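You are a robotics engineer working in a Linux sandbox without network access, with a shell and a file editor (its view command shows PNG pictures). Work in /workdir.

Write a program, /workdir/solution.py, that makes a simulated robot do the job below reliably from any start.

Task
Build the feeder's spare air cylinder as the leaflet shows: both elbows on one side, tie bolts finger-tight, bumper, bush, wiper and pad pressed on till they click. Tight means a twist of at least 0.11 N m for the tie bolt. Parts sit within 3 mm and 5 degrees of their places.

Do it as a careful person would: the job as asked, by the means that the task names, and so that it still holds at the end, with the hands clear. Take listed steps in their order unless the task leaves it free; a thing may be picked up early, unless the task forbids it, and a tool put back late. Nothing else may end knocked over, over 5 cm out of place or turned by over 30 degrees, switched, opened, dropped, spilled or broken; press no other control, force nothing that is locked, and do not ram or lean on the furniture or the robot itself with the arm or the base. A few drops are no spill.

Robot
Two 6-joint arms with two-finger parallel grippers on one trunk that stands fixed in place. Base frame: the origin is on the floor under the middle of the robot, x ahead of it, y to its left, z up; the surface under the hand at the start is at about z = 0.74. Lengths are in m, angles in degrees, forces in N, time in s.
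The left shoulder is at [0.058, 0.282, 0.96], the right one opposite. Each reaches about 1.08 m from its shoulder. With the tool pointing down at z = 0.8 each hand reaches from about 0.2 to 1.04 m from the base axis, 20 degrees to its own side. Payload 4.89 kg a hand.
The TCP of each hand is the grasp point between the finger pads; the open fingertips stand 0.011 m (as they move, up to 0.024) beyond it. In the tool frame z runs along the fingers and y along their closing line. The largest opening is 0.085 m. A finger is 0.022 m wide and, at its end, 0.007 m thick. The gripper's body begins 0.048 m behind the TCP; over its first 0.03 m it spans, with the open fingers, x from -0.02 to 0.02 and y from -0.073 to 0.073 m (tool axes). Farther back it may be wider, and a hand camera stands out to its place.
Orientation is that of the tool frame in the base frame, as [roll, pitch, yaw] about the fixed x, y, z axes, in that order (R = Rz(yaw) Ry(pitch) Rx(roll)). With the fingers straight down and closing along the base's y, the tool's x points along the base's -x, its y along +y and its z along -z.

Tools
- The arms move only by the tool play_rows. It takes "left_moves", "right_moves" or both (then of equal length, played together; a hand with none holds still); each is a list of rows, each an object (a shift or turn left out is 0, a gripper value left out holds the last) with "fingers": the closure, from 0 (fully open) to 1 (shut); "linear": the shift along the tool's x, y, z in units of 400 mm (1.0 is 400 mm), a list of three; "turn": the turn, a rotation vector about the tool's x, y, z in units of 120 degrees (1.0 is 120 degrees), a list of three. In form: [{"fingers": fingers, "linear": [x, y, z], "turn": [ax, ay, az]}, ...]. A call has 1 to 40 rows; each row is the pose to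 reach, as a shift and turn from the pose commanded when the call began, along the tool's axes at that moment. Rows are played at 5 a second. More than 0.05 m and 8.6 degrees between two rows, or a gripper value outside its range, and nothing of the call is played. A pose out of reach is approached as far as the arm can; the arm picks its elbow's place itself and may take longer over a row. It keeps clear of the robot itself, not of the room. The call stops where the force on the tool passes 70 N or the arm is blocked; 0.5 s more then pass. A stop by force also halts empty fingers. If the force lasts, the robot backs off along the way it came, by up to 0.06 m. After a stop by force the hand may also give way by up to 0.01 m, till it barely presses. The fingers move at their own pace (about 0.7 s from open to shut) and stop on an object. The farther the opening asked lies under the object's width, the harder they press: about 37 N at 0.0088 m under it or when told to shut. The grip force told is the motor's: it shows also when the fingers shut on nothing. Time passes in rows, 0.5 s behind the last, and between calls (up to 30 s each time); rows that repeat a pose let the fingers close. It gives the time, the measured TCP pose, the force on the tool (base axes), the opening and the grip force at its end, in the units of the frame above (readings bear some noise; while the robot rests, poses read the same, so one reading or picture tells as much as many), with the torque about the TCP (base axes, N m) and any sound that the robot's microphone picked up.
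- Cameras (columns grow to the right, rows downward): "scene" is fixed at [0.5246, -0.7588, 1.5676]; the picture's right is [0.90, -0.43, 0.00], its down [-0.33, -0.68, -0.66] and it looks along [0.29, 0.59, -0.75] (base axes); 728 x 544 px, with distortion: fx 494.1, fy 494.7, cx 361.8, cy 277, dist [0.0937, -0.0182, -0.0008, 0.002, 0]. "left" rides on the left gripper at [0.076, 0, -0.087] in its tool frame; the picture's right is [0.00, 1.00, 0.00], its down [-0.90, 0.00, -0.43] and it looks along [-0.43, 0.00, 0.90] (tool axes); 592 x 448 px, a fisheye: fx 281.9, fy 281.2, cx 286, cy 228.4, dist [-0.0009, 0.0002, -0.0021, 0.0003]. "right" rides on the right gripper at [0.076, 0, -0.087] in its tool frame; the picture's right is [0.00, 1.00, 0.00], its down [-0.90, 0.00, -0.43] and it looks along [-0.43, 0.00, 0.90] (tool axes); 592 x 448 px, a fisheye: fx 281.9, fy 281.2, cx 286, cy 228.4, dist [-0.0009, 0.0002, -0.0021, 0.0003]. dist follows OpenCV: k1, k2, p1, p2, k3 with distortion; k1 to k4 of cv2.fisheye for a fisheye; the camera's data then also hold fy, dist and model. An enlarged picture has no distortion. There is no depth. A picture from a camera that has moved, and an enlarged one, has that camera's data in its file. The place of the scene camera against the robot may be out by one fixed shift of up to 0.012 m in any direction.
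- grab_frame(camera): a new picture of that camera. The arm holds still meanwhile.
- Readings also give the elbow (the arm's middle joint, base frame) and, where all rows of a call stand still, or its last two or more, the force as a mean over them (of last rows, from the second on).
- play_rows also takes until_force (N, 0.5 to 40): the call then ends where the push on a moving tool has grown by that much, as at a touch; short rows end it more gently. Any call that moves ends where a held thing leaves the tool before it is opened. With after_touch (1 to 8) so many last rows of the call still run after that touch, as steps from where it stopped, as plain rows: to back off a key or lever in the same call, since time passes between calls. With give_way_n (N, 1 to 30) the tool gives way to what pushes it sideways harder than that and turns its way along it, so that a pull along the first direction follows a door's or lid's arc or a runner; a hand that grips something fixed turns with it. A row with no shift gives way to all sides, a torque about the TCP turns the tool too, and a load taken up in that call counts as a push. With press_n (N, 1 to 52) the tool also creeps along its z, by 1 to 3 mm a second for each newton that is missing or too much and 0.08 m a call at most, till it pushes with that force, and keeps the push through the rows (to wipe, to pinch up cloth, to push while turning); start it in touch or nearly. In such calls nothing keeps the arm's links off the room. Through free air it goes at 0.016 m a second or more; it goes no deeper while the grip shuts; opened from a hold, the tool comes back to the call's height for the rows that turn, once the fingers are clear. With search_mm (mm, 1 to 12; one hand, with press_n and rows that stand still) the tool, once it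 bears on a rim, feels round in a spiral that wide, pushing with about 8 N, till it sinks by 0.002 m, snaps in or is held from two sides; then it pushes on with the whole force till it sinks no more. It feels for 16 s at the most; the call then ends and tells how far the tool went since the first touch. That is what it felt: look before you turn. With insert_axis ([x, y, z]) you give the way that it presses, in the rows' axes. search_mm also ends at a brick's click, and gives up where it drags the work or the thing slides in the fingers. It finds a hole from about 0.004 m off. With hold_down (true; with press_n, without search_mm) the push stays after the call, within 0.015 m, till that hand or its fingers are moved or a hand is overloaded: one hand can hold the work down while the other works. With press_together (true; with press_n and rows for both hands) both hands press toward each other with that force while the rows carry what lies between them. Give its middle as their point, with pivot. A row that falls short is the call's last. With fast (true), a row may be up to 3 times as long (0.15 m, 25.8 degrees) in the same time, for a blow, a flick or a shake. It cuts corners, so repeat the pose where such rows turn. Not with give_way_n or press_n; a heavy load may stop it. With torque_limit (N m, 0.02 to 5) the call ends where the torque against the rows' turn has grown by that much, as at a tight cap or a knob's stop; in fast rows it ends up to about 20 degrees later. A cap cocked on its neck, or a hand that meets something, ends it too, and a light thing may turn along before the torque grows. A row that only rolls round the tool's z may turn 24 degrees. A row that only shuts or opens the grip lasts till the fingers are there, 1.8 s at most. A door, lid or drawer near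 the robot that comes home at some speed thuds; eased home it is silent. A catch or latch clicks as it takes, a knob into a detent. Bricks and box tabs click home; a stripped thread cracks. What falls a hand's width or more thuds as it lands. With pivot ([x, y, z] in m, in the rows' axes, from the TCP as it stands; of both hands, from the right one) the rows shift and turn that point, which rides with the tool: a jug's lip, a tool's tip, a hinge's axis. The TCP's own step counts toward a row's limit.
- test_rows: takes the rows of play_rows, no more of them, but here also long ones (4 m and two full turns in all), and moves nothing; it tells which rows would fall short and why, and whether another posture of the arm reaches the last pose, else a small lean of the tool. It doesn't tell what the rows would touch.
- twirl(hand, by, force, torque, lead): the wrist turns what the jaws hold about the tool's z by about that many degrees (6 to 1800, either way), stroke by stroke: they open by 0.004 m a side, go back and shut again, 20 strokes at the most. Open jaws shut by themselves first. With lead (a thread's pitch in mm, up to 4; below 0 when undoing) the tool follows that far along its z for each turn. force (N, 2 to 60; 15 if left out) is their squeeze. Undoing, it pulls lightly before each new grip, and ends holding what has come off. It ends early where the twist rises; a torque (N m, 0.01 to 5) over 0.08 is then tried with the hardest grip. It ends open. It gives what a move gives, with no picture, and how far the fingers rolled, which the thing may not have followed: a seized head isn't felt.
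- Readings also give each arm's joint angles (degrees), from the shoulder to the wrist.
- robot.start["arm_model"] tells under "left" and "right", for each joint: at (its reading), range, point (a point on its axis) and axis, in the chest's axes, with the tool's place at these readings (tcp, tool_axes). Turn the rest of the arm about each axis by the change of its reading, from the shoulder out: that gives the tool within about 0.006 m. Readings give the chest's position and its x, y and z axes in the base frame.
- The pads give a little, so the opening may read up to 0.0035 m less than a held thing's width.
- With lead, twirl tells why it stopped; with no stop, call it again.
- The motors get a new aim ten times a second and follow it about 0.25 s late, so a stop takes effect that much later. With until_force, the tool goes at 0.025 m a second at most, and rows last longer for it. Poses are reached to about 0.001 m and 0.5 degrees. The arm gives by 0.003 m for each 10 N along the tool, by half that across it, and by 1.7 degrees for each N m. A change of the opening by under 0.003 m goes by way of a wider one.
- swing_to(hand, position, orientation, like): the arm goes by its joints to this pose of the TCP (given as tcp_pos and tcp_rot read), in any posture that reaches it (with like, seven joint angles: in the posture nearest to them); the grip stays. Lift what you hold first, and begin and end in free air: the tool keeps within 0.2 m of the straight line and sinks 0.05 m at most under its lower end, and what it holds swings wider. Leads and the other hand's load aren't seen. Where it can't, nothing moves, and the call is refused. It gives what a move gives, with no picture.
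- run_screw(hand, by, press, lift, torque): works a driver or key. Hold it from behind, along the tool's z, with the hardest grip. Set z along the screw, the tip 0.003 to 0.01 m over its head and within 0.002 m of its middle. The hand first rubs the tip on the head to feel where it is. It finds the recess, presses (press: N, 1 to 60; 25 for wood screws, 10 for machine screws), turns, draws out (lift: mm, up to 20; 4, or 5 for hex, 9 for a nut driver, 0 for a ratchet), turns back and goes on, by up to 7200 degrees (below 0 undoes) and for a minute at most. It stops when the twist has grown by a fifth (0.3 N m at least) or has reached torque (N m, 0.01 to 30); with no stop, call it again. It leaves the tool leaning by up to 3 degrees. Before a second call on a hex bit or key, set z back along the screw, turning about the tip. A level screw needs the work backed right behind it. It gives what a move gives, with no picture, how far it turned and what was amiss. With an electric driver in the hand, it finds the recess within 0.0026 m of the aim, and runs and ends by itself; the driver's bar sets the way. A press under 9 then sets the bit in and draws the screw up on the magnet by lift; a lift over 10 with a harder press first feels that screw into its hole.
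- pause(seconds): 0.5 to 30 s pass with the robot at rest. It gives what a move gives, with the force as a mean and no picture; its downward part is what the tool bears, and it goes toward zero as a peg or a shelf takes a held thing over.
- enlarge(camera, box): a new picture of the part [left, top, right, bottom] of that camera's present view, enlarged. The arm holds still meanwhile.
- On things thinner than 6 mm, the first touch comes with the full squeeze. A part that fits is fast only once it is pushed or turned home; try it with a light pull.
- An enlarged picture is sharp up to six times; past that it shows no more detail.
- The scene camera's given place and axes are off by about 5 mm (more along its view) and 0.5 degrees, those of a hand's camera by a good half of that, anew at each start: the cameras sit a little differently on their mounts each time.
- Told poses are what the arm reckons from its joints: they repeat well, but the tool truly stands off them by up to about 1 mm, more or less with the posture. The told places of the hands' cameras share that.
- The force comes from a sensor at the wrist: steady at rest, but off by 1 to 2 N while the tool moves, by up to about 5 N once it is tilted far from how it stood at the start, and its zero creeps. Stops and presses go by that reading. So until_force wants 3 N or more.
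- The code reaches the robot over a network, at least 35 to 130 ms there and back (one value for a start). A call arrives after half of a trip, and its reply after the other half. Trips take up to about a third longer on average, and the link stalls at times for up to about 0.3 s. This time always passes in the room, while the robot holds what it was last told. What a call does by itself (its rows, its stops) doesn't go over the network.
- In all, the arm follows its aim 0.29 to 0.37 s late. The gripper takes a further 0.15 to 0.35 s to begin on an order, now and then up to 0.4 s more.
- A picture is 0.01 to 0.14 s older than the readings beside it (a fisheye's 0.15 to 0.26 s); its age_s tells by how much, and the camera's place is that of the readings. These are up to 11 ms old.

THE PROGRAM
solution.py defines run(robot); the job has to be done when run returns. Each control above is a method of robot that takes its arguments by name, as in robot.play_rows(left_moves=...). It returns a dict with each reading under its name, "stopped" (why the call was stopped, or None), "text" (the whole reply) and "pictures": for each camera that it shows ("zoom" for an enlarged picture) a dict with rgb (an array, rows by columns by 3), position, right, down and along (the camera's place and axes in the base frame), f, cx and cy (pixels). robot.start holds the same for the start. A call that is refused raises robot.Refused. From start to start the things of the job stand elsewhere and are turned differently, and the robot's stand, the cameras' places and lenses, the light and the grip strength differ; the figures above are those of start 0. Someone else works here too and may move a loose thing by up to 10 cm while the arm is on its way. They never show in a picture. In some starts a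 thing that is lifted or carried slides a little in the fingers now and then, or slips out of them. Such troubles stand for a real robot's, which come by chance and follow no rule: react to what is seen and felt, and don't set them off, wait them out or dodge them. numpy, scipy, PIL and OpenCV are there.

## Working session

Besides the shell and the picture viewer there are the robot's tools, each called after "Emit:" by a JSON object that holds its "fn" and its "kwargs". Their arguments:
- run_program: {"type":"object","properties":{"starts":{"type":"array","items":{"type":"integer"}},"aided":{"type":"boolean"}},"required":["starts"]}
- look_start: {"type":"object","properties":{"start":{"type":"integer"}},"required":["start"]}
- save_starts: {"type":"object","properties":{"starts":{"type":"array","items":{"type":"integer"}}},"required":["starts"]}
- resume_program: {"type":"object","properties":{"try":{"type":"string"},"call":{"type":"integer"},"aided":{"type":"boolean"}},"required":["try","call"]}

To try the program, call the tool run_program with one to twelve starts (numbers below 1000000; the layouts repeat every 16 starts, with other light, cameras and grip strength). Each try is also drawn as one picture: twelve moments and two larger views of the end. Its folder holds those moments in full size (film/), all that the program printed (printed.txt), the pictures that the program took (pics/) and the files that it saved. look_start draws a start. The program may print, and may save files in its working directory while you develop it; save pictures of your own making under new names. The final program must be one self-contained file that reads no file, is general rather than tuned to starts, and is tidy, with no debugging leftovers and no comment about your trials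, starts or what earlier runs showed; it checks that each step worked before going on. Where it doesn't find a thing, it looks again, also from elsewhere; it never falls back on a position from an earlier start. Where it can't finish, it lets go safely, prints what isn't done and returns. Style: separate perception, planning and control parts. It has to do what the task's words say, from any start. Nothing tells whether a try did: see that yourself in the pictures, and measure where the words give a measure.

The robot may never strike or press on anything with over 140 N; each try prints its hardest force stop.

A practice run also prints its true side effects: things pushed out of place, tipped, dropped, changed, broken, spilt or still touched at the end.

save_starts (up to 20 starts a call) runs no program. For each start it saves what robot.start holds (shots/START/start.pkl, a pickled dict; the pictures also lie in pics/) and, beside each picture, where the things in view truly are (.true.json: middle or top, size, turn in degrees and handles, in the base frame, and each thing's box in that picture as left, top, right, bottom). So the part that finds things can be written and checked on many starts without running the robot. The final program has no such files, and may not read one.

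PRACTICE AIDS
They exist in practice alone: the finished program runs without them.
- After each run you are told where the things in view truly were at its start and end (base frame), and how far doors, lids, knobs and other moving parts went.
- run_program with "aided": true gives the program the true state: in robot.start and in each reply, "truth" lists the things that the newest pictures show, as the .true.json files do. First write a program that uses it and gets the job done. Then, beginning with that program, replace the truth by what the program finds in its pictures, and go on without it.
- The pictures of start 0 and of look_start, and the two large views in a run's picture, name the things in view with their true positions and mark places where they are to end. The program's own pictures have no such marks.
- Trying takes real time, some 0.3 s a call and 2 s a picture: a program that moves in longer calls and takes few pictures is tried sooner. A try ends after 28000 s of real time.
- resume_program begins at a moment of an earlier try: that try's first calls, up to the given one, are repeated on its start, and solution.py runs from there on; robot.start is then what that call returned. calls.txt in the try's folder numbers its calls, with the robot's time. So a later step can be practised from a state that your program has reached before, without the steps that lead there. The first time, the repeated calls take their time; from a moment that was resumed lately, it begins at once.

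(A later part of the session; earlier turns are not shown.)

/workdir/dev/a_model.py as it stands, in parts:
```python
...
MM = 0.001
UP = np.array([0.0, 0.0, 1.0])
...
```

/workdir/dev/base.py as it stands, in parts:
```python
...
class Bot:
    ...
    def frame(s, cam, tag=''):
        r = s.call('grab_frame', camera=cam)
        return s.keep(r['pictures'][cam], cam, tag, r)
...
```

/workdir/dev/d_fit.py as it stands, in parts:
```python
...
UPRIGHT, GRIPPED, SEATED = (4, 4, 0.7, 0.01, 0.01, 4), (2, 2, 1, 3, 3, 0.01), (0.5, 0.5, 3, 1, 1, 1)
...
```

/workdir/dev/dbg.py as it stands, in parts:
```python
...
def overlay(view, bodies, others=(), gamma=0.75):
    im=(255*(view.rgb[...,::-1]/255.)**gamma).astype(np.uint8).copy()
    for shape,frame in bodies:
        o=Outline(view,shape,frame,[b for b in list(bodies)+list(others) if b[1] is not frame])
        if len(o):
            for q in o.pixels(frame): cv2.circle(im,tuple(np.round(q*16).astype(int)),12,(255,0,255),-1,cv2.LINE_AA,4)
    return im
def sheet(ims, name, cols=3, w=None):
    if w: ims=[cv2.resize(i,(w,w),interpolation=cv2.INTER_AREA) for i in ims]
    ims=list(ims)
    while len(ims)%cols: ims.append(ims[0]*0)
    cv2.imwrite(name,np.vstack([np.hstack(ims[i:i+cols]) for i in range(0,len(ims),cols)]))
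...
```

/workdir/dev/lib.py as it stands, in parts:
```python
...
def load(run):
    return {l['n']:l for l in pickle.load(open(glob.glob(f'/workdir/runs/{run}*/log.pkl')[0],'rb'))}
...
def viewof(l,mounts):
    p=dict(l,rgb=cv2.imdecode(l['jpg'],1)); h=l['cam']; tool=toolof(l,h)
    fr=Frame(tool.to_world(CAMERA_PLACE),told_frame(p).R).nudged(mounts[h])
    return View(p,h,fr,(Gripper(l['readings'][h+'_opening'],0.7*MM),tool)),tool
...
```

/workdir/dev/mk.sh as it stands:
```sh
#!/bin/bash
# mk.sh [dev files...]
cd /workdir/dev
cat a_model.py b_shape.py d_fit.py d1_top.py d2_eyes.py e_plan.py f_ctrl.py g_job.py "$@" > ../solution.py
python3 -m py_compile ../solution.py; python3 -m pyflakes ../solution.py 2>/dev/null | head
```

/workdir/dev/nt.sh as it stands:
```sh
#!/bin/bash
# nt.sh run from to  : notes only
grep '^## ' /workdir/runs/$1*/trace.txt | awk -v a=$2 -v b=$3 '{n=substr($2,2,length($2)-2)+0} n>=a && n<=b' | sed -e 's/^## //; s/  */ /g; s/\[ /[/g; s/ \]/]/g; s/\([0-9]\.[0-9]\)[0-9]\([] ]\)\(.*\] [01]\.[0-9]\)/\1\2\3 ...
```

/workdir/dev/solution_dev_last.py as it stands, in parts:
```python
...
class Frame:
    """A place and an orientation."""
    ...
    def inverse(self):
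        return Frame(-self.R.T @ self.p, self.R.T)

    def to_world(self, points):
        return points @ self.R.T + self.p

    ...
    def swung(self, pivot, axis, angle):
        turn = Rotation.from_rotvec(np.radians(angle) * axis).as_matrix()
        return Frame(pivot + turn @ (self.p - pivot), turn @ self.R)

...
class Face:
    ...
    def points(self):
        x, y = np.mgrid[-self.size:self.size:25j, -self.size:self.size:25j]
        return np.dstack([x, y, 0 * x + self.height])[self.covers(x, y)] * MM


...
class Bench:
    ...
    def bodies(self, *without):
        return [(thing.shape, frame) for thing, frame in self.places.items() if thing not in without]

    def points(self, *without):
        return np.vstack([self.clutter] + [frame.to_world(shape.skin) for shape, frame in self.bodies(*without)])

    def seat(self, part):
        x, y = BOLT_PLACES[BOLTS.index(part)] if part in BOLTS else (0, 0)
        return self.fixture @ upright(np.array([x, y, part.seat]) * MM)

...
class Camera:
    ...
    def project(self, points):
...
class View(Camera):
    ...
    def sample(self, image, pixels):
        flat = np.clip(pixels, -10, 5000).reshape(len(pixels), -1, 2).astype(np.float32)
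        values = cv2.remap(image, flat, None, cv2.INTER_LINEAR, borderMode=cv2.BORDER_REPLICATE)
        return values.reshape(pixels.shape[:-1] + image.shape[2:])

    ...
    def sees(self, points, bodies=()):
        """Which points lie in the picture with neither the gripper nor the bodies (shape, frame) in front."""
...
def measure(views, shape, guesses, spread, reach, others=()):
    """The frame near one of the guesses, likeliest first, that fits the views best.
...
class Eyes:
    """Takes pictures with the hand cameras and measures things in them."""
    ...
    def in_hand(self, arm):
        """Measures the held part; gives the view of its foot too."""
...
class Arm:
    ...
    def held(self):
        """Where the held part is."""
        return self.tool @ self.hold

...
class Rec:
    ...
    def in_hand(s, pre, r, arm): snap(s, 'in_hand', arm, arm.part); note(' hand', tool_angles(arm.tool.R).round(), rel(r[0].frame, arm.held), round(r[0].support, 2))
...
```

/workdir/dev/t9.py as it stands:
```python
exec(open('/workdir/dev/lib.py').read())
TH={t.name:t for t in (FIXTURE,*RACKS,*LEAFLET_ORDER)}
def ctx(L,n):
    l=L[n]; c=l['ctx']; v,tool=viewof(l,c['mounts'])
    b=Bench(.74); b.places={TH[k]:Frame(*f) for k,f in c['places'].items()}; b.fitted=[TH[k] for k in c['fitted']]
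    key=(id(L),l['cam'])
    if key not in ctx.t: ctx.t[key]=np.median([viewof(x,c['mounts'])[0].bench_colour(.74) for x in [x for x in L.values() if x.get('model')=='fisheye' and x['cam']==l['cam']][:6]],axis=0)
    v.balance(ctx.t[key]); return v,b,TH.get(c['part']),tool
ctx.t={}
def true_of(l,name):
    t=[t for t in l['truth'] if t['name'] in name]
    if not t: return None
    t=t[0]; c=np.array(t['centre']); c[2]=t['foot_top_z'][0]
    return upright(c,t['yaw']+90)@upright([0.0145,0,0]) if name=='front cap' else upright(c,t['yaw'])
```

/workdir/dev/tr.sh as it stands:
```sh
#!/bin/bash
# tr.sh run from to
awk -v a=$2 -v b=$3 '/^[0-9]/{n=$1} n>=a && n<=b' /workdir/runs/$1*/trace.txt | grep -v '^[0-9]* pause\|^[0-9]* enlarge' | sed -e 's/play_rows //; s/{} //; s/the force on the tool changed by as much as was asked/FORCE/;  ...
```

```bash
cd /workdir; dev/tr.sh 034_start38 181 200 220 | sed -e 's/ t=[0-9.]*//; s/ T\[[^]]*\]//';  dev/nt.sh 034_start38 200 405 120 | awk 'NR%3==0'; rm -f pics/m.png; cat dev/show.py
```

```text
181 l n=17 [0.4902, 0.0802, 0.8185] [179.9, 44.8, 150.0] F[2.4, -1.5, -0.5] o=0.0543 g=0.0 
## [183]  seen orange bumper l [-30.  45.   0.] d=[1.82 0.72 0.02] r=[0. 0. 0.] 0.93 ([0.5, 0.076, 0.762], 0.758, 0)
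184 l n=2 [0.4931, 0.0809, 0.7981] [179.9, 44.8, 150.0] F[2.5, -1.1, -0.7] o=0.0543 g=0.1 
185 {'uf': 4.5} l n=4 [0.4931, 0.0807, 0.7835] [179.9, 44.8, 150.0] F[2.2, -2.0, 0.2] o=0.0543 g=0.0 
186 l n=1 [0.493, 0.0807, 0.7834] [179.9, 44.8, 150.0] F[2.3, -1.8, -0.1] o=0.0396 g=38.9 
187 {'uf': 6} l n=8 [0.4931, 0.0812, 0.8181] [179.9, 44.8, 150.0] F[2.6, -1.6, -1.2] o=0.0396 g=38.7 
188 l n=14 [0.6665, -0.0377, 1.0206] [-180.0, 45.0, 165.0] F[2.4, -1.0, 0.8] o=0.0396 g=38.4 
## [190]  hand [-15.  45.  -0.] d=[ 0.47 -0.14 -0.2 ] r=[11.69 16.67 -0.22] 0.96
191 l n=3 [0.6582, -0.0343, 1.0167] [-176.0, 65.1, 168.5] F[3.5, -1.1, 0.6] o=0.0396 g=39.2 
192 {'uf': 7} l n=34 [0.6576, -0.0347, 0.9928] [-176.0, 65.3, 168.5] F[3.5, -1.4, 0.2] o=0.0393 g=38.7 stopped in row 8: FORCE
193 {'press_n': 10} l n=6 [0.6582, -0.0348, 0.99] [-175.4, 65.7, 169.1] F[3.2, -1.5, 10.0] o=0.0393 g=38.7 
194 {'uf': 7} l n=28 [0.6575, -0.035, 0.9897] [-175.4, 65.8, 169.1] F[3.2, -1.2, 2.0] o=0.0387 g=39.3 stopped in row 3: FORCE
195 {'press_n': 10} l n=6 [0.6571, -0.0349, 0.9896] [-175.8, 65.7, 168.7] F[4.0, -1.8, 10.3] o=0.0387 g=39.0 
## [195]   peck [0. 0.] d=[ -1.28   0.2  145.56] r=[-0.33 -0.59 -0.07] [4.0, -1.8, 10.3] 0
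196 l n=1 [0.6579, -0.0348, 0.9934] [-176.1, 65.1, 168.4] F[3.2, -1.3, -0.1] o=0.0387 g=38.7 
197 l n=1 [0.6597, -0.0344, 0.9934] [-175.8, 64.6, 168.7] F[2.7, -1.7, 0.2] o=0.0387 g=38.4 
198 {'uf': 7} l n=29 [0.6592, -0.0343, 0.9902] [-175.4, 65.1, 169.1] F[3.1, -1.5, 1.9] o=0.0387 g=38.5 stopped in row 4: FORCE
199 {'press_n': 10} l n=6 [0.659, -0.0348, 0.9899] [-175.7, 65.3, 168.9] F[2.6, -0.8, 8.8] o=0.0387 g=38.8 
## [199]   peck [1.2 0. ] d=[  0.46  -0.12 145.74] r=[-0.19 -0.21  0.04] [2.6, -0.8, 8.8] 0
200 l n=1 [0.6596, -0.0348, 0.9932] [-175.9, 64.8, 168.7] F[3.0, -1.7, 0.8] o=0.0387 g=38.8 
[211] peck [-1.2 0.] d=[-0.52 0.33 145.48] r=[-0.38 -0.23 0.17] [3.6, -1.2, 10.1] 0
[223] peck [2.4 0.] d=[1.97 -1.25 145.5] r=[-0.39 -0.34 -0.14] [2.9, -1.1, 10.2] 0
[235] peck [-0.74 2.28] d=[-0.13 2.2 145.64] r=[-0.19 -0.21 0.34] [3.9, -1.7, 9.1] 0
[247] peck [-1.94 -1.41] d=[-2.66 -0.67 146.18] r=[-0.34 -0.25 0.06] [4.0, -0.8, 8.2] 0
[259] peck [1.94 -1.41] d=[1.45 -2.28 145.64] r=[-0.07 -0.27 0.11] [2.7, -1.3, 9.8] 0
[269] peck [1.2 0.] d=[0.61 -0.21 145.41] r=[-0.46 -0.3 0.18] [3.4, -1.2, 9.6] 0
[281] peck [-1.2 0.] d=[-0.91 0.4 145.41] r=[-0.07 -0.16 -0.28] [4.1, -1.1, 10.2] 0
[293] peck [2.4 0.] d=[2.46 -0.67 145.4] r=[-0.39 -0.34 0.16] [2.9, -1.5, 10.1] 0
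[305] peck [-0.74 2.28] d=[-0.37 2.52 145.47] r=[-0.08 -0.37 -0.4] [3.7, -1.7, 9.8] 0
[317] peck [-1.94 -1.41] d=[-2.09 -1.11 145.64] r=[-0.26 -0.17 0.06] [3.6, -0.5, 9.0] 0
[329] peck [1.94 -1.41] d=[1.75 -1.66 145.37] r=[-0.08 -0.38 -0.] [2.1, -1.1, 9.8] 0
[337] peck [1.2 0.] d=[2.57 0.62 20.43] r=[-0.09 -0.48 -0.04] [2.6, -1.4, -1.1] 0
[349] peck [-1.2 0.] d=[-0.28 0.69 19.17] r=[0.11 -0.36 -0.07] [3.2, -1.3, -0.3] 0
[363] peck [2.4 0.] d=[1.86 0.47 19.6] r=[-0.01 -0.41 0.05] [3.0, -1.8, -0.9] 0
[375] peck [-0.74 2.28] d=[0.41 3.04 18.34] r=[0.19 -0.29 0.02] [3.1, -1.7, -0.5] 0
[389] peck [-1.94 -1.41] d=[0.27 -0.13 21.65] r=[-0.23 -0.86 0.35] [3.0, -1.7, -0.9] 0
[401] peck [1.94 -1.41] d=[1.83 -0.65 20.56] r=[-0.24 -0.52 0.29] [2.5, -1.6, -0.2] 0
import sys,pickle,cv2,numpy as np
run=sys.argv[1]; w=int(sys.argv[2]); ns=[int(a) for a in sys.argv[3:]]
L=pickle.load(open(f'/workdir/runs/{run}/log.pkl','rb'))
ims=[]
for l in L:
    if l['n'] in ns or (len(ns)==2 and ns[1]<0 and ns[0]<=l['n']<=-ns[1]):
        i=cv2.imdecode(l['jpg'],1)[...,::-1]; i=(255*(i/255.)**0.8).astype(np.uint8)
        if l['cam']!='scene': i=i[::-1,::-1]
        i=cv2.resize(i,(w,w),interpolation=cv2.INTER_AREA); cv2.putText(i,str(l['n']),(3,16),0,0.55,(0,255,255),1); ims.append(i)
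cols=min(len(ims),max(1,1800//w))
while len(ims)%cols: ims.append(ims[0]*0)
cv2.imwrite('/workdir/pics/m.png',np.vstack([np.hstack(ims[i:i+cols]) for i in range(0,len(ims),cols)]))
```

```bash
cd /workdir; rm -f pics/m.png; python3 dev/show.py 034_start38 440 183 190 262 410
```

```text
(no output)
```

View /workdir/pics/m.png

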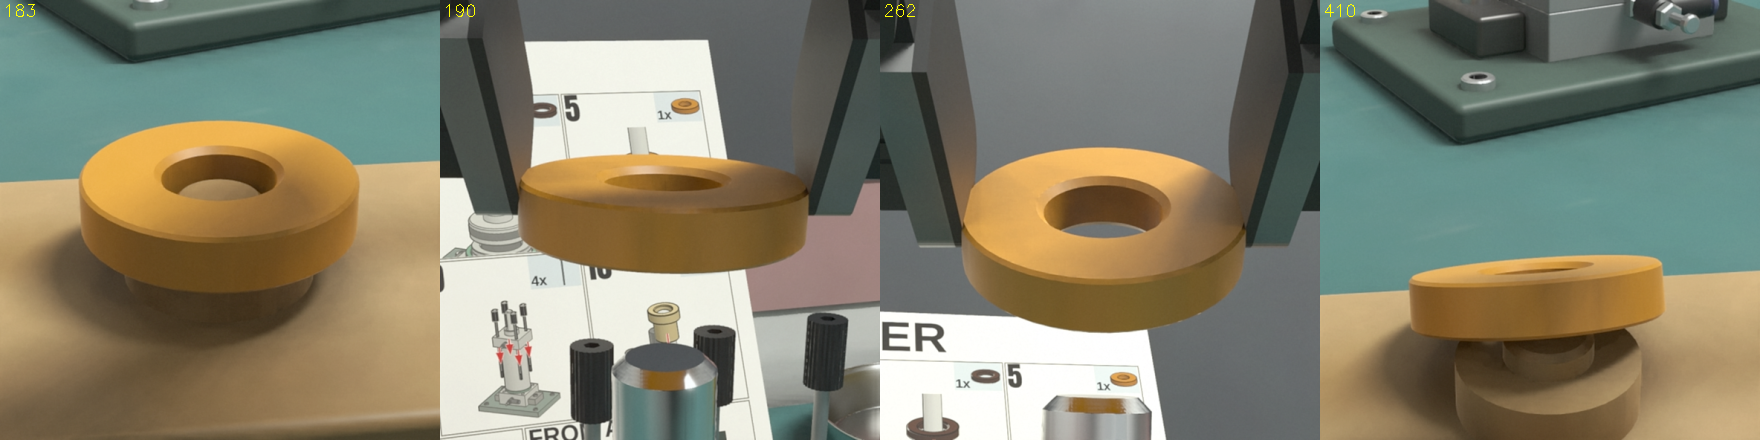

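```bash
cd /workdir; cat dev/d_fit.py dev/d2_eyes.py
```

```text
# ======================================================================================
# Perception
# ======================================================================================

class Camera:
    """The lens of a picture, put at a frame whose axes are right, down and along."""

    def __init__(self, picture, frame):
        self.frame = frame
        self.focal = np.array([picture["f"], picture.get("fy", picture["f"])], float)
        self.centre = np.array([picture["cx"], picture["cy"]], float)
        self.model, self.dist = picture.get("model"), picture.get("dist")
        self.size = np.array(np.shape(picture["rgb"])[1::-1])

    def project(self, points):
        local = self.frame.to_local(points)
        if self.model == "fisheye":
            r = np.linalg.norm(local[..., :2], axis=-1, keepdims=True) + 1e-12
            t = np.arctan2(r, local[..., 2:])
            flat = local[..., :2] / r * t * np.polyval(np.r_[self.dist[::-1], 1], t * t)
        else:
            flat = local[..., :2] / np.maximum(local[..., 2:], 1e-4)
            if self.dist is not None:
                k1, k2, p1, p2, k3 = self.dist
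                r2 = np.minimum((flat ** 2).sum(-1, keepdims=True), 2.0)
                skew = np.array([p2, p1])
                flat = flat * (1 + r2 * (k1 + r2 * (k2 + r2 * k3)) + 2 * (flat @ skew)[..., None]) + r2 * skew
        return self.centre + self.focal * flat

    def within(self, pixels, border=4):
        inside = ((pixels > border) & (pixels < self.size - 1 - border)).all(-1)
        if self.model == "fisheye":
            inside &= np.linalg.norm(pixels - self.centre, axis=-1) < 0.98 * self.focal[0]
        return inside


def told_frame(picture):
    axes = np.array([picture["right"], picture["down"], picture["along"]], float).T
    return Frame(np.array(picture["position"], float), Rotation.from_matrix(axes).as_matrix())


# Ranges of redness, blueness and lightness: logarithms, taken against the teal of the bench.
COLOURS = {
    "teal": ((-0.14, 0.14), (-0.08, 0.1), (-0.75, 0.7)),
    "slate": ((0.09, 0.4), (-0.1, 0.1), (-1.5, 0.1)),
    "grey": ((0.15, 0.43), (-0.04, 0.12), (-0.4, 1.5)),
    "black": ((0.13, 0.43), (-0.08, 0.12), (-3.0, -0.3)),
    "green": ((-0.4, 0.26), (-0.6, -0.14), (-1.0, 0.5)),
    "brown": ((0.45, 0.74), (-0.27, -0.02), (-1.3, -0.05)),
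    "orange": ((0.3, 0.95), (-1.6, -0.33), (-0.5, 1.0)),
    "blue": ((-0.6, 0.32), (0.15, 1.0), (-1.0, 0.5)),
    "red": ((0.62, 1.8), (-0.12, 0.14), (-1.2, 0.3)),
    "brass": ((0.0, 0.48), (-0.45, -0.04), (-0.6, 1.5)),
    "wood": ((0.3, 0.62), (-0.45, -0.09), (-0.5, 0.8)),
}


def likeness(hues, colour, slack=0.0):
    """How well hues match a colour, from 0 to 1; slack widens its ranges."""
    low, high = np.array(COLOURS[colour], np.float32).T
    margins = np.minimum(hues - low, high - hues) / np.array([0.06, 0.05, 0.15], np.float32) + np.float32(slack)
    return np.clip(0.5 + np.minimum(np.minimum(margins[..., 0], margins[..., 1]), margins[..., 2]), 0, 1)


def edge_field(tones, floor):
    """The direction of edges as a doubled angle (cosine, sine), fading out where they are faint."""
    gx, gy = (cv2.Sobel(tones, cv2.CV_32F, *order, scale=1 / 8) for order in ((1, 0), (0, 1)))
    xx, yy, xy = ((a * b) @ np.ones(3, np.float32) for a, b in ((gx, gx), (gy, gy), (gx, gy)))
    return np.dstack([xx - yy, 2 * xy]) / (np.sqrt(xx + yy) + np.float32(floor))[..., None] ** 2


class View(Camera):
    """A picture from a hand, with its camera and the gripper (shape, frame) that hides some of it."""

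    def __init__(self, picture, hand, frame, gripper):
        super().__init__(picture, frame)
        self.hand = hand
        self.rgb = np.asarray(picture["rgb"], np.float32)
        self.tones = cv2.GaussianBlur(np.sqrt(self.rgb + 12) * 22, (0, 0), 0.9)
        self.gripper = gripper
        self.hues = None

    def bench_colour(self, height):
        x, y = np.mgrid[0.45:1.0:0.02, -0.55:0.55:0.02]
        points = np.dstack([x, y, 0 * x + height]).reshape(-1, 3)
        points = points[unit(self.frame.p - points)[:, 2] > 0.65]
        return np.median(self.sample(self.rgb, self.project(points[self.sees(points)])), axis=0)

    def balance(self, teal):
        red, green, blue = cv2.split(np.log((cv2.GaussianBlur(self.rgb, (0, 0), 0.5) + 10) / (teal + 10)))
        self.hues = np.dstack([red - green, blue - green, green])

    def colour_share(self, points, colour, others=(), slack=0.0):
        """The share of the points that show that colour; None if most of them are out of sight."""
        seen = self.sees(points, others)
        if seen.mean() < 0.3:
            return None
        return float(likeness(self.sample(self.hues, self.project(points[seen])), colour, slack).mean())

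    def elbow_contrast(self, thing, frame):
        """How much the bright stem of the thing's elbow stands out where that frame puts it."""
        (tip, _), _, heights = thing.shape.boxes[-2]
        y, x = np.mgrid[-0.01:0.01:21j, tip:tip + 0.011:6j]
        points = frame.to_world(np.dstack([x, y, 0 * x + heights.mean()]))
        if not self.sees(points[10]).all():
            return 0.0
        paleness = self.sample(self.hues, self.project(points)).mean(1) @ [2, 0, 1]
        return float((paleness[6:15] - np.maximum(paleness[:9], paleness[12:])).max())

    def sample(self, image, pixels):
        flat = np.clip(pixels, -10, 5000).reshape(len(pixels), -1, 2).astype(np.float32)
        values = cv2.remap(image, flat, None, cv2.INTER_LINEAR, borderMode=cv2.BORDER_REPLICATE)
        return values.reshape(pixels.shape[:-1] + image.shape[2:])

    def pixels_per_metre(self, point):
        return self.focal[0] / np.linalg.norm(point - self.frame.p)

    def sees(self, points, bodies=()):
        """Which points lie in the picture with neither the gripper nor the bodies (shape, frame) in front."""
        seen = self.within(self.project(points))
        towards = self.frame.p - points[seen]
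        far = np.linalg.norm(towards, axis=1, keepdims=True)
        steps = np.r_[np.arange(0.5, 4, 0.7), np.arange(4, 30, 1.5), np.arange(30, 300, 3.0)] * MM
        near_points, near_camera = (points[seen, None] + unit(towards)[:, None] * along[..., None] for along in (
            np.minimum(steps, far - 0.02), np.maximum(far - np.arange(0.04, 0.16, 0.0015), 0.0005)))
        clear = np.ones(len(far), bool)
        for rays, (shape, frame) in [(near_camera, self.gripper)] + [(near_points, body) for body in bodies]:
            clear[clear] = ~shape.contains(frame.to_local(rays[clear])).any(1)
        seen[seen] = clear
        return seen


class Outline:
    """The edges of one thing that one view should show."""

    def __init__(self, view, shape, frame, others=()):
        self.view = view
        points, tangents, contour = shape.outline(frame.to_local(view.frame.p))
        seen = view.sees(frame.to_world(points), [(shape, frame)] + list(others))
        self.points, self.tangents, self.contour = points[seen], tangents[seen], contour[seen]
        self.scale = view.pixels_per_metre(frame.to_world((self.points if seen.any() else points).mean(0)))

    def __len__(self):
        return len(self.points)

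    def pixels(self, frame):
        return self.view.project(frame.to_world(self.points))

    def drawn(self, frame):
        pixels = self.pixels(frame)
        along = unit(self.view.project(frame.to_world(self.points + 1e-4 * self.tangents)) - pixels)
        return pixels, along[:, ::-1] * [1, -1]

    def crossings(self, pixels, normals, reach):
        """Edges of the picture across each point: offsets along the normal and strengths, 0 to 1."""
        steps = np.arange(-np.ceil(reach) - 2, np.ceil(reach) + 2.1, 0.5)
        across = pixels[:, None] + normals[:, None] * steps[None, :, None]
        along = (normals[:, ::-1] * [-1, 1])[:, None]
        lanes = [self.view.sample(self.view.tones, across + k * along) for k in (-2.5, -1, 1, 2.5)]
        tones = np.mean(lanes, axis=0)
        slope = np.linalg.norm(tones[:, 2:] - tones[:, :-2], axis=-1)
        askew = np.linalg.norm(lanes[2] - lanes[1], axis=-1)[:, 2:-2] / 2
        before, here, after = slope[:, :-2], slope[:, 1:-1], slope[:, 2:]
        peak = (here >= before) & (here > after) & (here > 1.6 * askew)
        offsets = steps[2:-2] + 0.25 * (after - before) / np.maximum(2 * here - before - after, 1e-6) * peak
        contrast = np.maximum(here - 1.5, 0)
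        return offsets, peak * contrast / (contrast + 3.0)

    def best_shift(self, frame, reach):
        """The shift in the picture, of reach metres at most, that lays the outline on edges."""
        pixels, normals = self.drawn(frame)
        reach = reach * self.scale
        cell = max(1.0, reach / 40, 0.25 * MM * self.scale)
        field = edge_field(cv2.GaussianBlur(self.view.tones, (0, 0), 0.6 * cell), 3 / np.sqrt(cell))
        doubled = np.c_[normals[:, 0] ** 2 - normals[:, 1] ** 2, 2 * normals[:, 0] * normals[:, 1]]
        doubled *= np.where(self.contour, 1.0, 0.4)[:, None]
        grid = np.arange(-np.ceil(reach / cell), np.ceil(reach / cell) + 1) * cell
        shifts = np.stack(np.meshgrid(grid, grid), -1).reshape(-1, 2)
        shifts = shifts[np.linalg.norm(shifts, axis=1) <= reach + cell]
        score = (self.view.sample(field, shifts[:, None] + pixels) * doubled).sum((1, 2))
        return shifts[np.argmax(score)]

    def matches(self, frame, reach, shift=0.0):
        """For each point: the nearest clear edge within about reach pixels, its normal and strength."""
        pixels, normals = self.drawn(frame)
        offsets, strength = self.crossings(pixels + shift, normals, reach)
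        best = np.argmax(strength * np.exp(-(offsets / reach) ** 2 * 2), axis=1)
        rows = np.arange(len(best))
        return pixels + shift + normals * offsets[rows, best, None], normals, strength[rows, best]


def fit_edges(views, shape, frames_of, spread, reach, others=(), start=None):
    """Finds the values for which frames_of(values), one frame a view, lays the shape on the edges.

    spread tells how far from 0 each value may lie, and reach how far to search in the pictures.
    Gives the values and their support: the share of the outline that ends on an edge.
    """
    spread = np.array(spread, float)
    values = np.zeros(len(spread)) if start is None else np.array(start, float)
    outlines, hits = [], []
    for turn, window in enumerate(np.array([1.0, 1.0, 0.8, 0.6, 0.5, 0.4, 0.3, 0.3, 0.25]) * MM):
        frames = frames_of(values)
        if turn in (0, 1, 4):
            outlines = [Outline(view, shape, frame, others) for view, frame in zip(views, frames)]
        used = [k for k, outline in enumerate(outlines) if outline.contour.sum() >= 12]
        if not used:
            return values, 0.0
        found, widths = [], []
        for k in used:
            width = max(2.0, window * outlines[k].scale)
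            shift = outlines[k].best_shift(frames[k], reach) if turn == 0 and reach else 0.0
            found.append(outlines[k].matches(frames[k], 1.5 * width, shift))
            widths.append(np.full(len(outlines[k]), width))
        targets, normals, strength = (np.concatenate(part) for part in zip(*found))
        widths = np.concatenate(widths)
        contour = np.concatenate([outlines[k].contour for k in used])
        trust = strength * np.where(contour, 1.0, 0.25)

        def misfit(trial):
            placed = frames_of(trial)
            return ((np.vstack([outlines[k].pixels(placed[k]) for k in used]) - targets) * normals).sum(1) / widths

        error = misfit(values)
        slopes = np.array([(misfit(values + 0.01 * step) - error) / 0.01 for step in np.diag(spread)]).T
        change = np.zeros(len(spread))
        for round_ in range(5):
            left = error + slopes @ change
            weight = trust / (1 + (left / 0.4) ** 2) if round_ or turn else trust
            change = np.linalg.solve(slopes.T @ (slopes * weight[:, None]) + np.eye(len(spread)),
                                     -slopes.T @ (weight * error) - values / spread)
        values = values + change * spread
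        hits = ((np.abs(error + slopes @ change) < 0.8) & (strength > 0.2))[contour]
    return values, float(np.mean(hits))


# How far a thing may be from a guess: mm along its own axes, then degrees about them.
STANDING, LEANING, ANYHOW = (4, 4, 0.01, 0.01, 0.01, 4), (4, 4, 0.01, 3, 3, 0.01), (4, 4, 4, 6, 6, 4)
UPRIGHT, GRIPPED, SEATED = (4, 4, 0.7, 0.01, 0.01, 4), (2, 2, 1, 3, 3, 0.01), (0.5, 0.5, 3, 1, 1, 1)


@dataclass
class Sighting:
    frame: Frame
    support: float


def measure(views, shape, guesses, spread, reach, others=()):
    """The frame near one of the guesses, likeliest first, that fits the views best.

    A last value lets the thing look a little nearer or farther than it is.
    """
    spread = np.r_[np.array(spread[:3]) * MM, np.radians(spread[3:]), 1.3 * MM]
    sightings = []
    for guess in guesses:
        sights = [unit(view.frame.p - guess.to_world(0.8 * shape.height * UP)) for view in views]

        def frames_of(values):
            return [guess.nudged(values[:6]).shifted(values[6] * sight) for sight in sights]

        step, support = fit_edges(views, shape, frames_of, spread, reach, others)
        sightings.append(Sighting(guess.nudged(step[:6]), support if abs(step[6]) < 8 * MM else 0.0))
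        sightings[-1].depth = step[6] #DEV
        if sightings[-1].support > 0.93:
            break
    return max(sightings, key=lambda sighting: sighting.support)


def leanings(frame, angle):
    """The frame, then the same tipped four ways."""
    return [frame] + [frame.swung(frame.p, about_z(heading)[:, 0], angle) for heading in (0, 90, 180, 270)]


class Eyes:
    """Takes pictures with the hand cameras and measures things in them."""

    def __init__(self, robot, bench):
        self.robot, self.bench = robot, bench
        self.mounts = {hand: np.zeros(6) for hand in HANDS}
        self.teals = {hand: [] for hand in HANDS}

    def _view(self, arm, picture):
        frame = Frame(arm.tool.to_world(CAMERA_PLACE), told_frame(picture).R).nudged(self.mounts[arm.hand])
        view = View(picture, arm.hand, frame, (Gripper(arm.opening, 0.7 * MM), arm.tool))
        if view.model == "fisheye":
            self.teals[arm.hand].append(view.bench_colour(self.bench.height))
        view.balance(np.median(self.teals[arm.hand], axis=0))
        return view

    def wide(self, arm):
        arm.wait()
        return self._view(arm, self.robot.grab_frame(camera=arm.hand)["pictures"][arm.hand])

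    def close_up(self, arm, shape, frame, margin, heights=(-1, 1)):
        """An enlarged picture of the shape between two heights, with a margin round it."""
        arm.wait()
        look = unit(CAMERA_LOOK)
        mount = Frame(CAMERA_PLACE, np.array([[0, 1, 0], np.cross(look, [0, 1, 0]), look]).T)
        camera = Camera(self.robot.start["pictures"][arm.hand], arm.tool @ mount.nudged(self.mounts[arm.hand]))
        skin = shape.skin[(shape.skin[:, 2] >= heights[0]) & (shape.skin[:, 2] <= heights[1])]
        points = frame.to_world(skin[::3])[:, None] + margin * np.vstack([np.eye(3), -np.eye(3)])
        pixels = np.clip(camera.project(points.reshape(-1, 3)), 0, camera.size)
        half = np.clip(np.ptp(pixels, axis=0).max() / 2, camera.size[0] / 12, camera.size[1] / 2)
        middle = np.clip((pixels.min(0) + pixels.max(0)) / 2, half, camera.size - half)
        box = [int(round(edge)) for edge in np.r_[middle - half, middle + half]]
        return self._view(arm, self.robot.enlarge(camera=arm.hand, box=box)["pictures"]["zoom"])

    def calibrate(self, hand, views):
        """Finds how the camera sits on its mount, and the fixture, from views all round the fixture."""
        def fixture(values):
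            return self.bench.fixture.nudged(np.r_[values[:3], 0, 0, values[3]])

        def frames_of(values):
            return [view.frame @ view.frame.nudged(values[4:]).inverse() @ fixture(values) for view in views]

        spread = [0.01, 0.01, 0.0002, 0.03] + [0.003] * 3 + [0.003] * 3
        values, support = None, 0.0
        for reach in (0.016, 0.004, 0.001):
            values, support = fit_edges(views, FIXTURE.shape, frames_of, spread, reach, self.bench.bodies(FIXTURE), values)
        self.mounts[hand] = self.mounts[hand] + values[4:]
        return Sighting(fixture(values), support)

    def missing(self, view):
        """The loose things in whose places on the map the view shows bare bench."""
        gone = []
        for thing in self.bench.loose():
            frame = self.bench.places[thing]
            if thing not in BOLTS and unit(view.frame.p - frame.p)[2] > 0.7 and frame.lean < 4:
                bare = view.colour_share(frame.to_world(thing.face.points()), "teal", self.bench.bodies(thing))
                if (bare or 0.0) > (0.2 if thing in RACKS else 0.65):
                    gone.append(thing)
        return gone

    def _doubted(self, view, part, sighting):
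        """The sighting, with no support left if the part's colour is not there, however lit."""
        points = sighting.frame.to_world(part.face.points())
        share = view.colour_share(points, part.face.colour, self.bench.bodies(part), (0.5, 0.5, 1 if part.face.colour == "black" else 6))
        return sighting if share is None or share > 0.1 else Sighting(sighting.frame, 0.0)

    def standing(self, arm, part):
        """Measures a part near where the map has it."""
        frame, others = self.bench.places[part], self.bench.bodies(part)
        view = self.close_up(arm, part.shape, frame, 0.012)
        foot = min(self.bench.height + np.array([0, part.foot]) * MM, key=lambda z: abs(z - frame.p[2]))
        level = upright(np.r_[frame.to_world(part.face.height * MM * UP)[:2], foot], frame.heading)
        if part in BOLTS:
            best = measure([view], part.shape, [frame, level], LEANING, 0.008, others)
        else:
            best = measure([view], part.shape, [level], UPRIGHT, 0.01, others)
        if best.support < 0.7 or frame.lean > 4:
            free = measure([view], part.shape, leanings(frame, 8), ANYHOW, 0.008, others)
            best = free if free.support > best.support + 0.1 else best
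        return self._doubted(view, part, best)

    def in_hand(self, arm):
        """Measures the held part; gives the view of its foot too."""
        part, held, tool = arm.part, arm.held, arm.tool
        views = [self.close_up(arm, part.shape, held, 0.01)]
        if part.grip > 100:
            views.append(self.close_up(arm, part.shape, held, 0.012, (0, 0.026)))
        pivot, step = held.to_world(part.grip * MM * UP), min(5.0, np.degrees(4 / max(part.grip, 1)))
        guesses = [held.swung(pivot, tool.R[:, 1], k * step).shifted(-slide * UP)
                   for slide in (0, 0.006) for k in (0, 1, -1, 2, -2, 3, -3)]
        best = measure(views, part.shape, guesses, GRIPPED, 0.004, self.bench.bodies())
        sight, rise = best.frame.p - views[0].frame.p, best.frame.p[2] - held.p[2]
        if abs(rise / unit(sight)[2]) < 1.5 * MM:
            best.frame = best.frame.shifted(-sight * rise / sight[2])
        return best, views[-1]

    def bolt_hole(self, arm, view):
        """How far the cap's hole for the held bolt lies beside the bolt's seat."""
        cap, seat = self.bench.seat(CAP), self.bench.seat(arm.part)
        others = self.bench.bodies(CAP) + [(BOLT_SHAPE, arm.held)]
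        sighting = measure([view], CAP.shape, [cap], UPRIGHT, 0.003, others)
        return (sighting.frame.to_world(cap.to_local(seat.p)) - seat.p) * [1, 1, 0] * (sighting.support > 0.6)

    def at_seat(self, arm, part):
        """Measures a part that has been let go on the assembly."""
        seat, others = self.bench.seat(part), self.bench.bodies(part)
        view = self.close_up(arm, part.shape, seat, 0.015)
        best = measure([view], part.shape, [seat], SEATED, 0.002, others)
        if best.support < 0.75 or not self.bench.seated(part, best.frame):
            angle = min(10.0, np.degrees(0.005 / part.shape.height))
            free = measure([view], part.shape, leanings(seat.shifted(0.005 * UP), angle), ANYHOW, 0.008, others)
            best = free if free.support > best.support + 0.1 else best
        return self._doubted(view, part, best)
```

```bash
cd /workdir; dev/mk.sh rec.py spy.py; cat dev/lib.py dev/dbg.py dev/t10.py; cat > /tmp/a.py <<'EOF'
exec(open('/workdir/dev/t9.py').read())
L=load('034_start38')
for n in (190,262):
    v,b,part,tool=ctx(L,n); held=tool@Frame(*L[n]['ctx']['hold'])
    pivot, step = held.to_world(part.grip * MM * UP), 5
    for k in (0,1,-1,2,-2,3,-3,5,-5,7,-7):
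        g=held.swung(pivot, tool.R[:, 1], k * step)
        s=measure([v],part.shape,[g],GRIPPED,0.004,b.bodies())
        d=held.inverse()@s.frame
        print(n,k,round(s.support,2),d.p*1000,Rotation.from_matrix(d.R).as_rotvec(degrees=True),round(s.depth*1000,1))
EOF
python3 /tmp/a.py
```

```text
import pickle,sys,glob,json,time
for f in 'a_model b_shape d_fit d1_top d2_eyes e_plan f_ctrl g_job rec dbg'.split(): exec(open(f'/workdir/dev/{f}.py').read())
def load(run):
    return {l['n']:l for l in pickle.load(open(glob.glob(f'/workdir/runs/{run}*/log.pkl')[0],'rb'))}
def toolof(l,h): return Frame(np.array(l['readings'][h+'_tcp_pos']),Rotation.from_euler('xyz',l['readings'][h+'_tcp_rot'],degrees=True).as_matrix())
def viewof(l,mounts):
    p=dict(l,rgb=cv2.imdecode(l['jpg'],1)); h=l['cam']; tool=toolof(l,h)
    fr=Frame(tool.to_world(CAMERA_PLACE),told_frame(p).R).nudged(mounts[h])
    return View(p,h,fr,(Gripper(l['readings'][h+'_opening'],0.7*MM),tool)),tool
Z6={h:np.zeros(6) for h in HANDS}
def truths(L):
    T={}
    for l in L.values():
        for t in l.get('truth') or []: T[(t['name'],round(t['centre'][1],2) if t['name']=='tie bolt' else 0)]=t
    out={}; k=0
    for (n,_),t in T.items():
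        c=np.array(t['centre']); c[2]=t['foot_top_z'][0]
        if n=='tie bolt': k+=1; n=f'tie bolt {k}'
        out[n]=(upright(c,t['yaw']+90)@upright([0.0145,0,0]) if n=='front cap' else upright(c,t['yaw']),t)
    return out
import pickle
np.set_printoptions(precision=3, suppress=True, linewidth=200)
def overlay(view, bodies, others=(), gamma=0.75):
    im=(255*(view.rgb[...,::-1]/255.)**gamma).astype(np.uint8).copy()
    for shape,frame in bodies:
        o=Outline(view,shape,frame,[b for b in list(bodies)+list(others) if b[1] is not frame])
        if len(o):
            for q in o.pixels(frame): cv2.circle(im,tuple(np.round(q*16).astype(int)),12,(255,0,255),-1,cv2.LINE_AA,4)
    return im
def sheet(ims, name, cols=3, w=None):
    if w: ims=[cv2.resize(i,(w,w),interpolation=cv2.INTER_AREA) for i in ims]
    ims=list(ims)
    while len(ims)%cols: ims.append(ims[0]*0)
    cv2.imwrite(name,np.vstack([np.hstack(ims[i:i+cols]) for i in range(0,len(ims),cols)]))
def hough(views, frames, rmax, z0, z1, shape=None, res=0.1):
    """edge evidence for circles (r,z) about the frame's axis"""
    rs=np.arange(2,rmax,res); zs=np.arange(z0,z1,res); a=np.linspace(0,2*np.pi,48,endpoint=False)
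    tot=np.zeros((len(zs),len(rs)))
    for v,f in zip(views,frames):
        gx,gy=(cv2.Sobel(v.tones,cv2.CV_32F,*d,scale=1/8) for d in ((1,0),(0,1)))
        pw=(gx*gx+gy*gy).sum(-1)
        g=np.dstack([(gx*gx-gy*gy).sum(-1),(2*gx*gy).sum(-1),pw])
        for i,z in enumerate(zs):
            P=np.stack([rs[:,None]*np.cos(a),rs[:,None]*np.sin(a),z+0*rs[:,None]*a],-1)*MM
            T=np.c_[-np.sin(a),np.cos(a),0*a]
            q=v.project(f.to_world(P)); t=unit(v.project(f.to_world(P+1e-4*T))-q)
            s=v.sample(g,q)
            c=(s[...,0]*(t[...,1]**2-t[...,0]**2)-s[...,1]*2*t[...,0]*t[...,1])/(s[...,2]+1e-6)
            m=np.sqrt(s[...,2])
            tot[i]+=(np.maximum(c,0)**16*m/(m+8)*v.within(q)).mean(1)
    tot/=len(views)
    pk=(tot==ndimage.maximum_filter(tot,7))
    out=sorted([(round(float(tot[i,j]),2),round(float(rs[j]),2),round(float(zs[i]),2)) for i,j in zip(*np.nonzero(pk))],reverse=True)
    return out
exec(open('/workdir/dev/t9.py').read())
np.set_printoptions(precision=1)
for r in sys.argv[2:]:
    L=load(r); out=[]
    for n,l in L.items():
        c=l.get('ctx')
        if not c or c['kind']!=sys.argv[1] or 'bolt' in c['part']: continue
        v,b,part,tool=ctx(L,n); f=true_of(l,part.name)
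        if f is None: continue
        e=Eyes(None,b); e.close_up=lambda *a,**k: v
        s=getattr(e,c['kind'])(None,part)
        out.append(f"{n} {part.name.split()[-1]} {(s.frame.p-f.p)*1000} l{s.frame.lean:.0f} D{getattr(s,'depth',0)*1000:.1f} s{s.support:.2f}")
    print(r,' | '.join(out))
190 0 0.91 [ 0.364 -0.072  0.523] [ 1.445 -0.699  0.   ] 0.0
190 1 0.53 [ 0.118  0.11  -0.308] [ 2.157  1.976 -0.032] -0.1
190 -1 0.91 [ 0.437 -0.122  0.506] [ 1.435 -0.726  0.064] 0.1
190 2 0.46 [-0.187  0.195 -1.572] [4.792 9.089 0.046] -0.2
190 -2 0.41 [ 1.    -0.653  1.104] [-0.887 -3.747  0.084] 0.1
190 3 0.96 [-0.114  0.195  0.014] [11.572 16.562 -0.213] -0.0
190 -3 0.24 [ 0.987 -0.577  0.672] [ -6.27  -12.01    0.055] -0.1
190 5 0.49 [ 0.362 -0.267 -1.66 ] [14.492 22.229 -0.293] -0.2
190 -5 0.3 [ 2.134 -1.536  2.679] [-13.976 -23.131  -0.156] 0.4
190 7 0.39 [-1.065  0.669  1.179] [17.341 29.216 -0.096] 0.2
190 -7 0.26 [ 1.835 -0.966  2.223] [-15.873 -28.987   0.183] 0.3
262 0 0.23 [-1.104  0.65   1.985] [ 1.788  3.745 -0.   ] 0.0
262 1 0.42 [-0.664  2.385  2.491] [ 1.503  6.263 -0.072] -0.1
262 -1 0.31 [0.194 0.046 0.884] [-0.917 -2.035  0.162] -0.2
262 2 0.42 [-2.404 -0.833  1.97 ] [ 5.679  6.517 -0.448] -0.2
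262 -2 0.07 [ 0.285 -0.052  1.283] [-3.592 -6.253  0.306] -0.1
262 3 0.4 [-0.017 -0.026  0.726] [ 7.274 13.646 -0.385] -0.5
262 -3 0.19 [ 0.648 -0.285  2.384] [ -8.14  -13.261   0.401] -0.0
262 5 0.55 [ 0.632 -0.306 -0.555] [10.693 20.469 -0.542] -0.4
262 -5 0.23 [ 0.04   0.543 -0.855] [-14.193 -21.433   0.412] 0.1
262 7 0.16 [-2.396  0.977  2.286] [16.948 28.87  -1.137] 0.2
262 -7 0.97 [ 1.333 -0.657  2.362] [-19.782 -31.111   0.567] 0.2
```

```bash
cd /workdir; dev/nt.sh 034_start39 895 932 190; echo; dev/nt.sh 034_start40 1108 1145 190; echo; dev/nt.sh 034_start40 0 250 190 | grep -v 'peck\|hand\|placed'; echo;  dev/nt.sh 034_start41 178 215 190; echo; dev/nt.sh 034_start33 90 165 170; echo; dev/nt.sh 034_start36 255 295 170
```

```text
[900] seen flanged bush r [-0. 15. 0.] d=[-1.2 -0.95 -0.02] r=[0. -0. -0.] 0.0 ([1.022, -0.27, 0.754], 0.74, 0)
[900] PRINT Trying again: the flanged bush is not where it was.
[922] survey missing [] changed [('flanged bush', [1.022, -0.271, 0.74])]
[926] seen flanged bush r [15. 15. -0.] d=[0.7 0.81 0.12] r=[-0. 0. 0.01] 0.94 ([1.022, -0.27, 0.754], 0.74, 0)

[1114] seen red pusher pad r [15. -0. 0.] d=[0.3 0.58 -0.] r=[-0. -0. -0.] 0.0 ([0.369, -0.11, 0.751], 0.74, 0)
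[1114] PRINT Trying again: the red pusher pad is not where it was.
[1136] survey missing [] changed [('red pusher pad', [0.367, -0.111, 0.74])]
[1140] seen red pusher pad r [30. -0. -0.] d=[1.6 0.8 0.4] r=[-0. 0. -0.01] 1.0 ([0.369, -0.11, 0.751], 0.74, 0)

[21] survey missing [] changed []
[40] calib left 6 [3.5 1.14 1.6 0.89 2.23 0.76] [674.95 9.99 740.06] 0.26 0.78
[59] calib right 6 [-1.0 -3.79 4.68 -1.99 0.75 -0.2] [674.96 10.32 740.2] 0.02 0.81
[67] seen green seal l [75. -0. -40.] d=[3.0 0.75 0.05] r=[-0. 0. 0.] 0.83 ([0.66, 0.383, 0.76], 0.758, 0)
[75] seen green seal l [-105. -0. -3.] d=[0.8 0.79 -0.12] r=[-1.37 1.16 0.11] 0.98 ([0.667, 0.382, 0.761], 0.752, 11)
[97] seen black cushion r [-30. -0. -0.] d=[0.5 0.82 0.27] r=[0. 0. -0.01] 0.96 ([0.778, -0.077, 0.746], 0.74, 0)
[120] seen piston rod l [-15. 25. 0.] d=[0.2 0.12 -0.1] r=[-0. 0. -0.1] 0.78 ([0.79, 0.098, 0.833], 0.74, 0)
[222] seen brown sensing ring l [-30. 45. 0.] d=[2.7 1.19 0.18] r=[-0. 0. -0.] 0.92 ([0.626, 0.311, 0.762], 0.758, 0)
[244] seen orange bumper l [-30. 45. 0.] d=[1.6 1.18 0.05] r=[-0. 0. 0.] 0.92 ([0.594, 0.249, 0.762], 0.758, 0)

[183] seen white stop tube l [-15. 45. 0.] d=[1.5 -2.0 6.91] r=[1.42 10.16 -0.1] 0.27 ([0.944, 0.366, 0.751], 0.74, 0)
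[183] PRINT Trying again: the white stop tube is not where it was.
[203] survey missing [] changed [('white stop tube', [0.944, 0.365, 0.74]), ('tie bolt 3', [0.811, -0.296, 0.746])]
[208] seen white stop tube l [-30. 45. -0.] d=[0.8 0.49 0.38] r=[0. -0. -0.01] 1.0 ([0.944, 0.366, 0.751], 0.74, 0)
[215] hand [0. 45. -0.] d=[-0.4 -0.13 -0.54] r=[2.48 3.67 -0.03] 0.82

[95] seen black cushion l [15. -0. 0.] d=[0.9 -0.07 -0.02] r=[0. 0. 0.] 0.98 ([0.892, 0.488, 0.746], 0.74, 0)
[102] hand [-15. 0. -0.] d=[-0.3 -0.14 -0.1] r=[0.01 0.26 -0.] 1.0
[105] peck [0. 0.] d=[0.07 -0.28 1.7] r=[0.09 -0.03 -0.31] [-2.4, 0.6, 9.1] 0
[110] placed d=[0.2 -0.27 2.52] r=[0.99 -6.24 0.52] 0.92 clicks 0 ([0.776, 0.06, 0.795], 0.786, 7)
[110] PRINT Trying again: the black cushion does not sit right.
[114] seen black cushion l [0. 6. 1.] d=[-0.0 -0.09 -0.78] r=[-0.26 0.03 -0.02] 0.93 ([0.776, 0.06, 0.795], 0.786, 7)
[120] peck [0. 0.] d=[-0.31 0.21 0.02] r=[0.31 -0.01 0.25] [-2.5, 0.7, 10.0] 0
[125] placed d=[-0. 0.1 0.35] r=[0.31 0.23 -0.01] 0.94 clicks 0 ([0.776, 0.06, 0.793], 0.787, 0)
[132] seen piston rod l [-15. 25. -0.] d=[-0.2 1.1 -0.15] r=[0. -0. 0.02] 0.78 ([0.653, 0.151, 0.833], 0.74, 0)
[141] hand [-15. 25. -0.] d=[3.5 -0.77 -2.93] r=[0.17 0.56 0.] 0.9
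[143] peck [0. 0.] d=[0.58 0.7 -2.46] r=[0.08 -0.14 0.2] [-0.2, -0.7, 1.0] 0
[147] placed d=[-0.2 0.98 -4.22] r=[0.44 0.83 -0.] 0.85 clicks 0 ([0.774, 0.061, 0.883], 0.79, 0)
[147] PRINT Trying again: the piston rod does not sit right.
[151] seen piston rod l [-15. 24. 0.] d=[2.5 -0.95 -45.28] r=[-0.44 -0.83 0.] 0.77 ([0.774, 0.061, 0.883], 0.79, 0)
[160] hand [-15. 25. 0.] d=[-15.1 3.91 -5.82] r=[2.05 7.16 0.01] 0.33
[162] peck [0. 0.] d=[0.41 0.72 -4.73] r=[0.18 -0.05 0.09] [-0.3, -0.8, -3.8] 0

[260] hand [-105. 45. 0.] d=[3.7 -0.3 -5.57] r=[-0.03 -1.91 -0.] 0.85
[260] hole [0.27 0.5 -0.]
[262] peck [0. 0.] d=[-0.17 0.1 134.12] r=[-0.06 0.02 0.11] [1.3, -2.0, 0.8] 0
[264] peck [0. 0.] d=[-0.71 0.16 133.99] r=[0.09 0.22 0.15] [1.1, -1.6, -1.9] 0
[267] peck [1.2 0.] d=[-0.68 1.37 133.39] r=[0.02 0.22 0.08] [0.7, -1.7, -3.1] 0
[270] peck [0.6 1.04] d=[-0.36 -0.65 -3.15] r=[-0.06 -0.28 0.11] [1.3, -0.6, -1.9] 0
[274] placed d=[-1.4 5.21 4.97] r=[-1.77 0.48 -0.01] 0.65 clicks 0
[274] PRINT Trying again: the tie bolt 1 does not sit right.
[278] seen tie bolt 1 l [-75. 37. -1.] d=[2.0 4.46 -0.] r=[0.32 -0.84 -0.] 0.74
[287] hand [-90. 35. -0.] d=[-1.0 4.26 -7.24] r=[1.44 0.29 -0.01] 0.86
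[287] hole [2.14 -2.35 -0.]
[289] peck [0. 0.] d=[-0.27 0.85 131.83] r=[0.26 0.09 -0.07] [1.0, -1.5, -2.1] 0
[291] peck [0. 0.] d=[0.74 0.22 2.34] r=[0.19 -0.01 -0.01] [0.4, -1.2, -1.0] 0
[294] peck [1.2 0.] d=[1.02 -1.28 2.49] r=[-0.34 0.01 -0.03] [1.5, -1.4, -1.0] 0
```

```bash
cd /workdir; cat > dev/t11.py <<'EOF'
exec(open('/workdir/dev/t9.py').read())
np.set_printoptions(precision=1)
class A: pass
def redo(L,n):
    v,b,part,tool=ctx(L,n); c=L[n]['ctx']
    e=Eyes(None,b); a=A(); a.tool=tool; a.part=part
    if c['kind']=='in_hand':
        a.held=tool@Frame(*c['hold']); vs=[v]
        if part.grip>100:
            v0=viewof(L[n-2],c['mounts'])[0]; v0.hues=None; vs=[v0,v]
        it=iter(vs); e.close_up=lambda *x,**k: next(it)
        s=e.in_hand(a)[0]; ref=a.held
    else:
        vs=[v]; e.close_up=lambda *x,**k: v
        s=getattr(e,c['kind'])(a,part); ref=b.places[part] if c['kind']=='standing' else b.seat(part)
    return s,ref,vs,b,part
if __name__=='__main__' and len(sys.argv)>1:
    ims=[]
    for arg in sys.argv[1:]:
        r,n=arg.split(':'); n=int(n); L=load(r if '_' in r else '034_start'+r)
        s,ref,vs,b,part=redo(L,n); v=vs[-1]
        pts=s.frame.to_world(part.face.points()); seen=v.sees(pts,b.bodies(part))
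        print(arg,part.name,rel(s.frame,ref),round(s.support,2),'D',round(getattr(s,'depth',0)*1000,1),'hues',np.percentile(v.sample(v.hues,v.project(pts[seen])),[10,50,90],axis=0).T.round(2).tolist() if seen.any() else None)
        ims+=[overlay(x,[(part.shape,s.frame)],b.bodies(part))[::-1,::-1] for x in vs]
    sheet(ims,'/workdir/pics/m.png',min(4,len(ims)),450)
EOF
rm -f pics/m.png; python3 dev/t11.py 39:900 40:1114 41:183 33:147 33:141 36:260
```

```text
39:900 flanged bush d=[-1.3 -0.9 -0. ] r=[ 0. -0. -0.] 0.03 D 0.0 hues [[-0.05, -0.04, -0.01], [-0.02, -0.0, 0.01], [-0.87, -0.61, -0.52]]
40:1114 red pusher pad d=[ 0.3  0.6 -0. ] r=[-0. -0. -0.] 0.0 D 0 hues [[-0.04, -0.02, -0.0], [-0.01, 0.0, 0.01], [-0.65, -0.62, -0.55]]
41:183 white stop tube d=[ 1.5 -2.   6.9] r=[ 1.4 10.2 -0.1] 0.27 D 0.1 hues [[0.0, 0.07, 0.32], [-0.03, 0.0, 0.02], [-0.93, -0.52, -0.16]]
33:147 piston rod d=[-0.3  1.  -4.2] r=[ 0.4  0.8 -0. ] 0.85 D 1.7 hues [[0.11, 0.33, 0.34], [-0.0, 0.03, 0.03], [-0.54, 0.03, 0.12]]
33:141 piston rod d=[ 4.2 -0.9 -3.4] r=[0.1 0.5 0. ] 0.9 D 2.7 hues [[-0.02, 0.33, 0.34], [0.01, 0.03, 0.03], [-0.42, 0.07, 0.18]]
36:260 tie bolt 1 d=[ 3.7 -0.4 -5.6] r=[-0.  -1.9 -0. ] 0.84 D -1.2 hues None
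```

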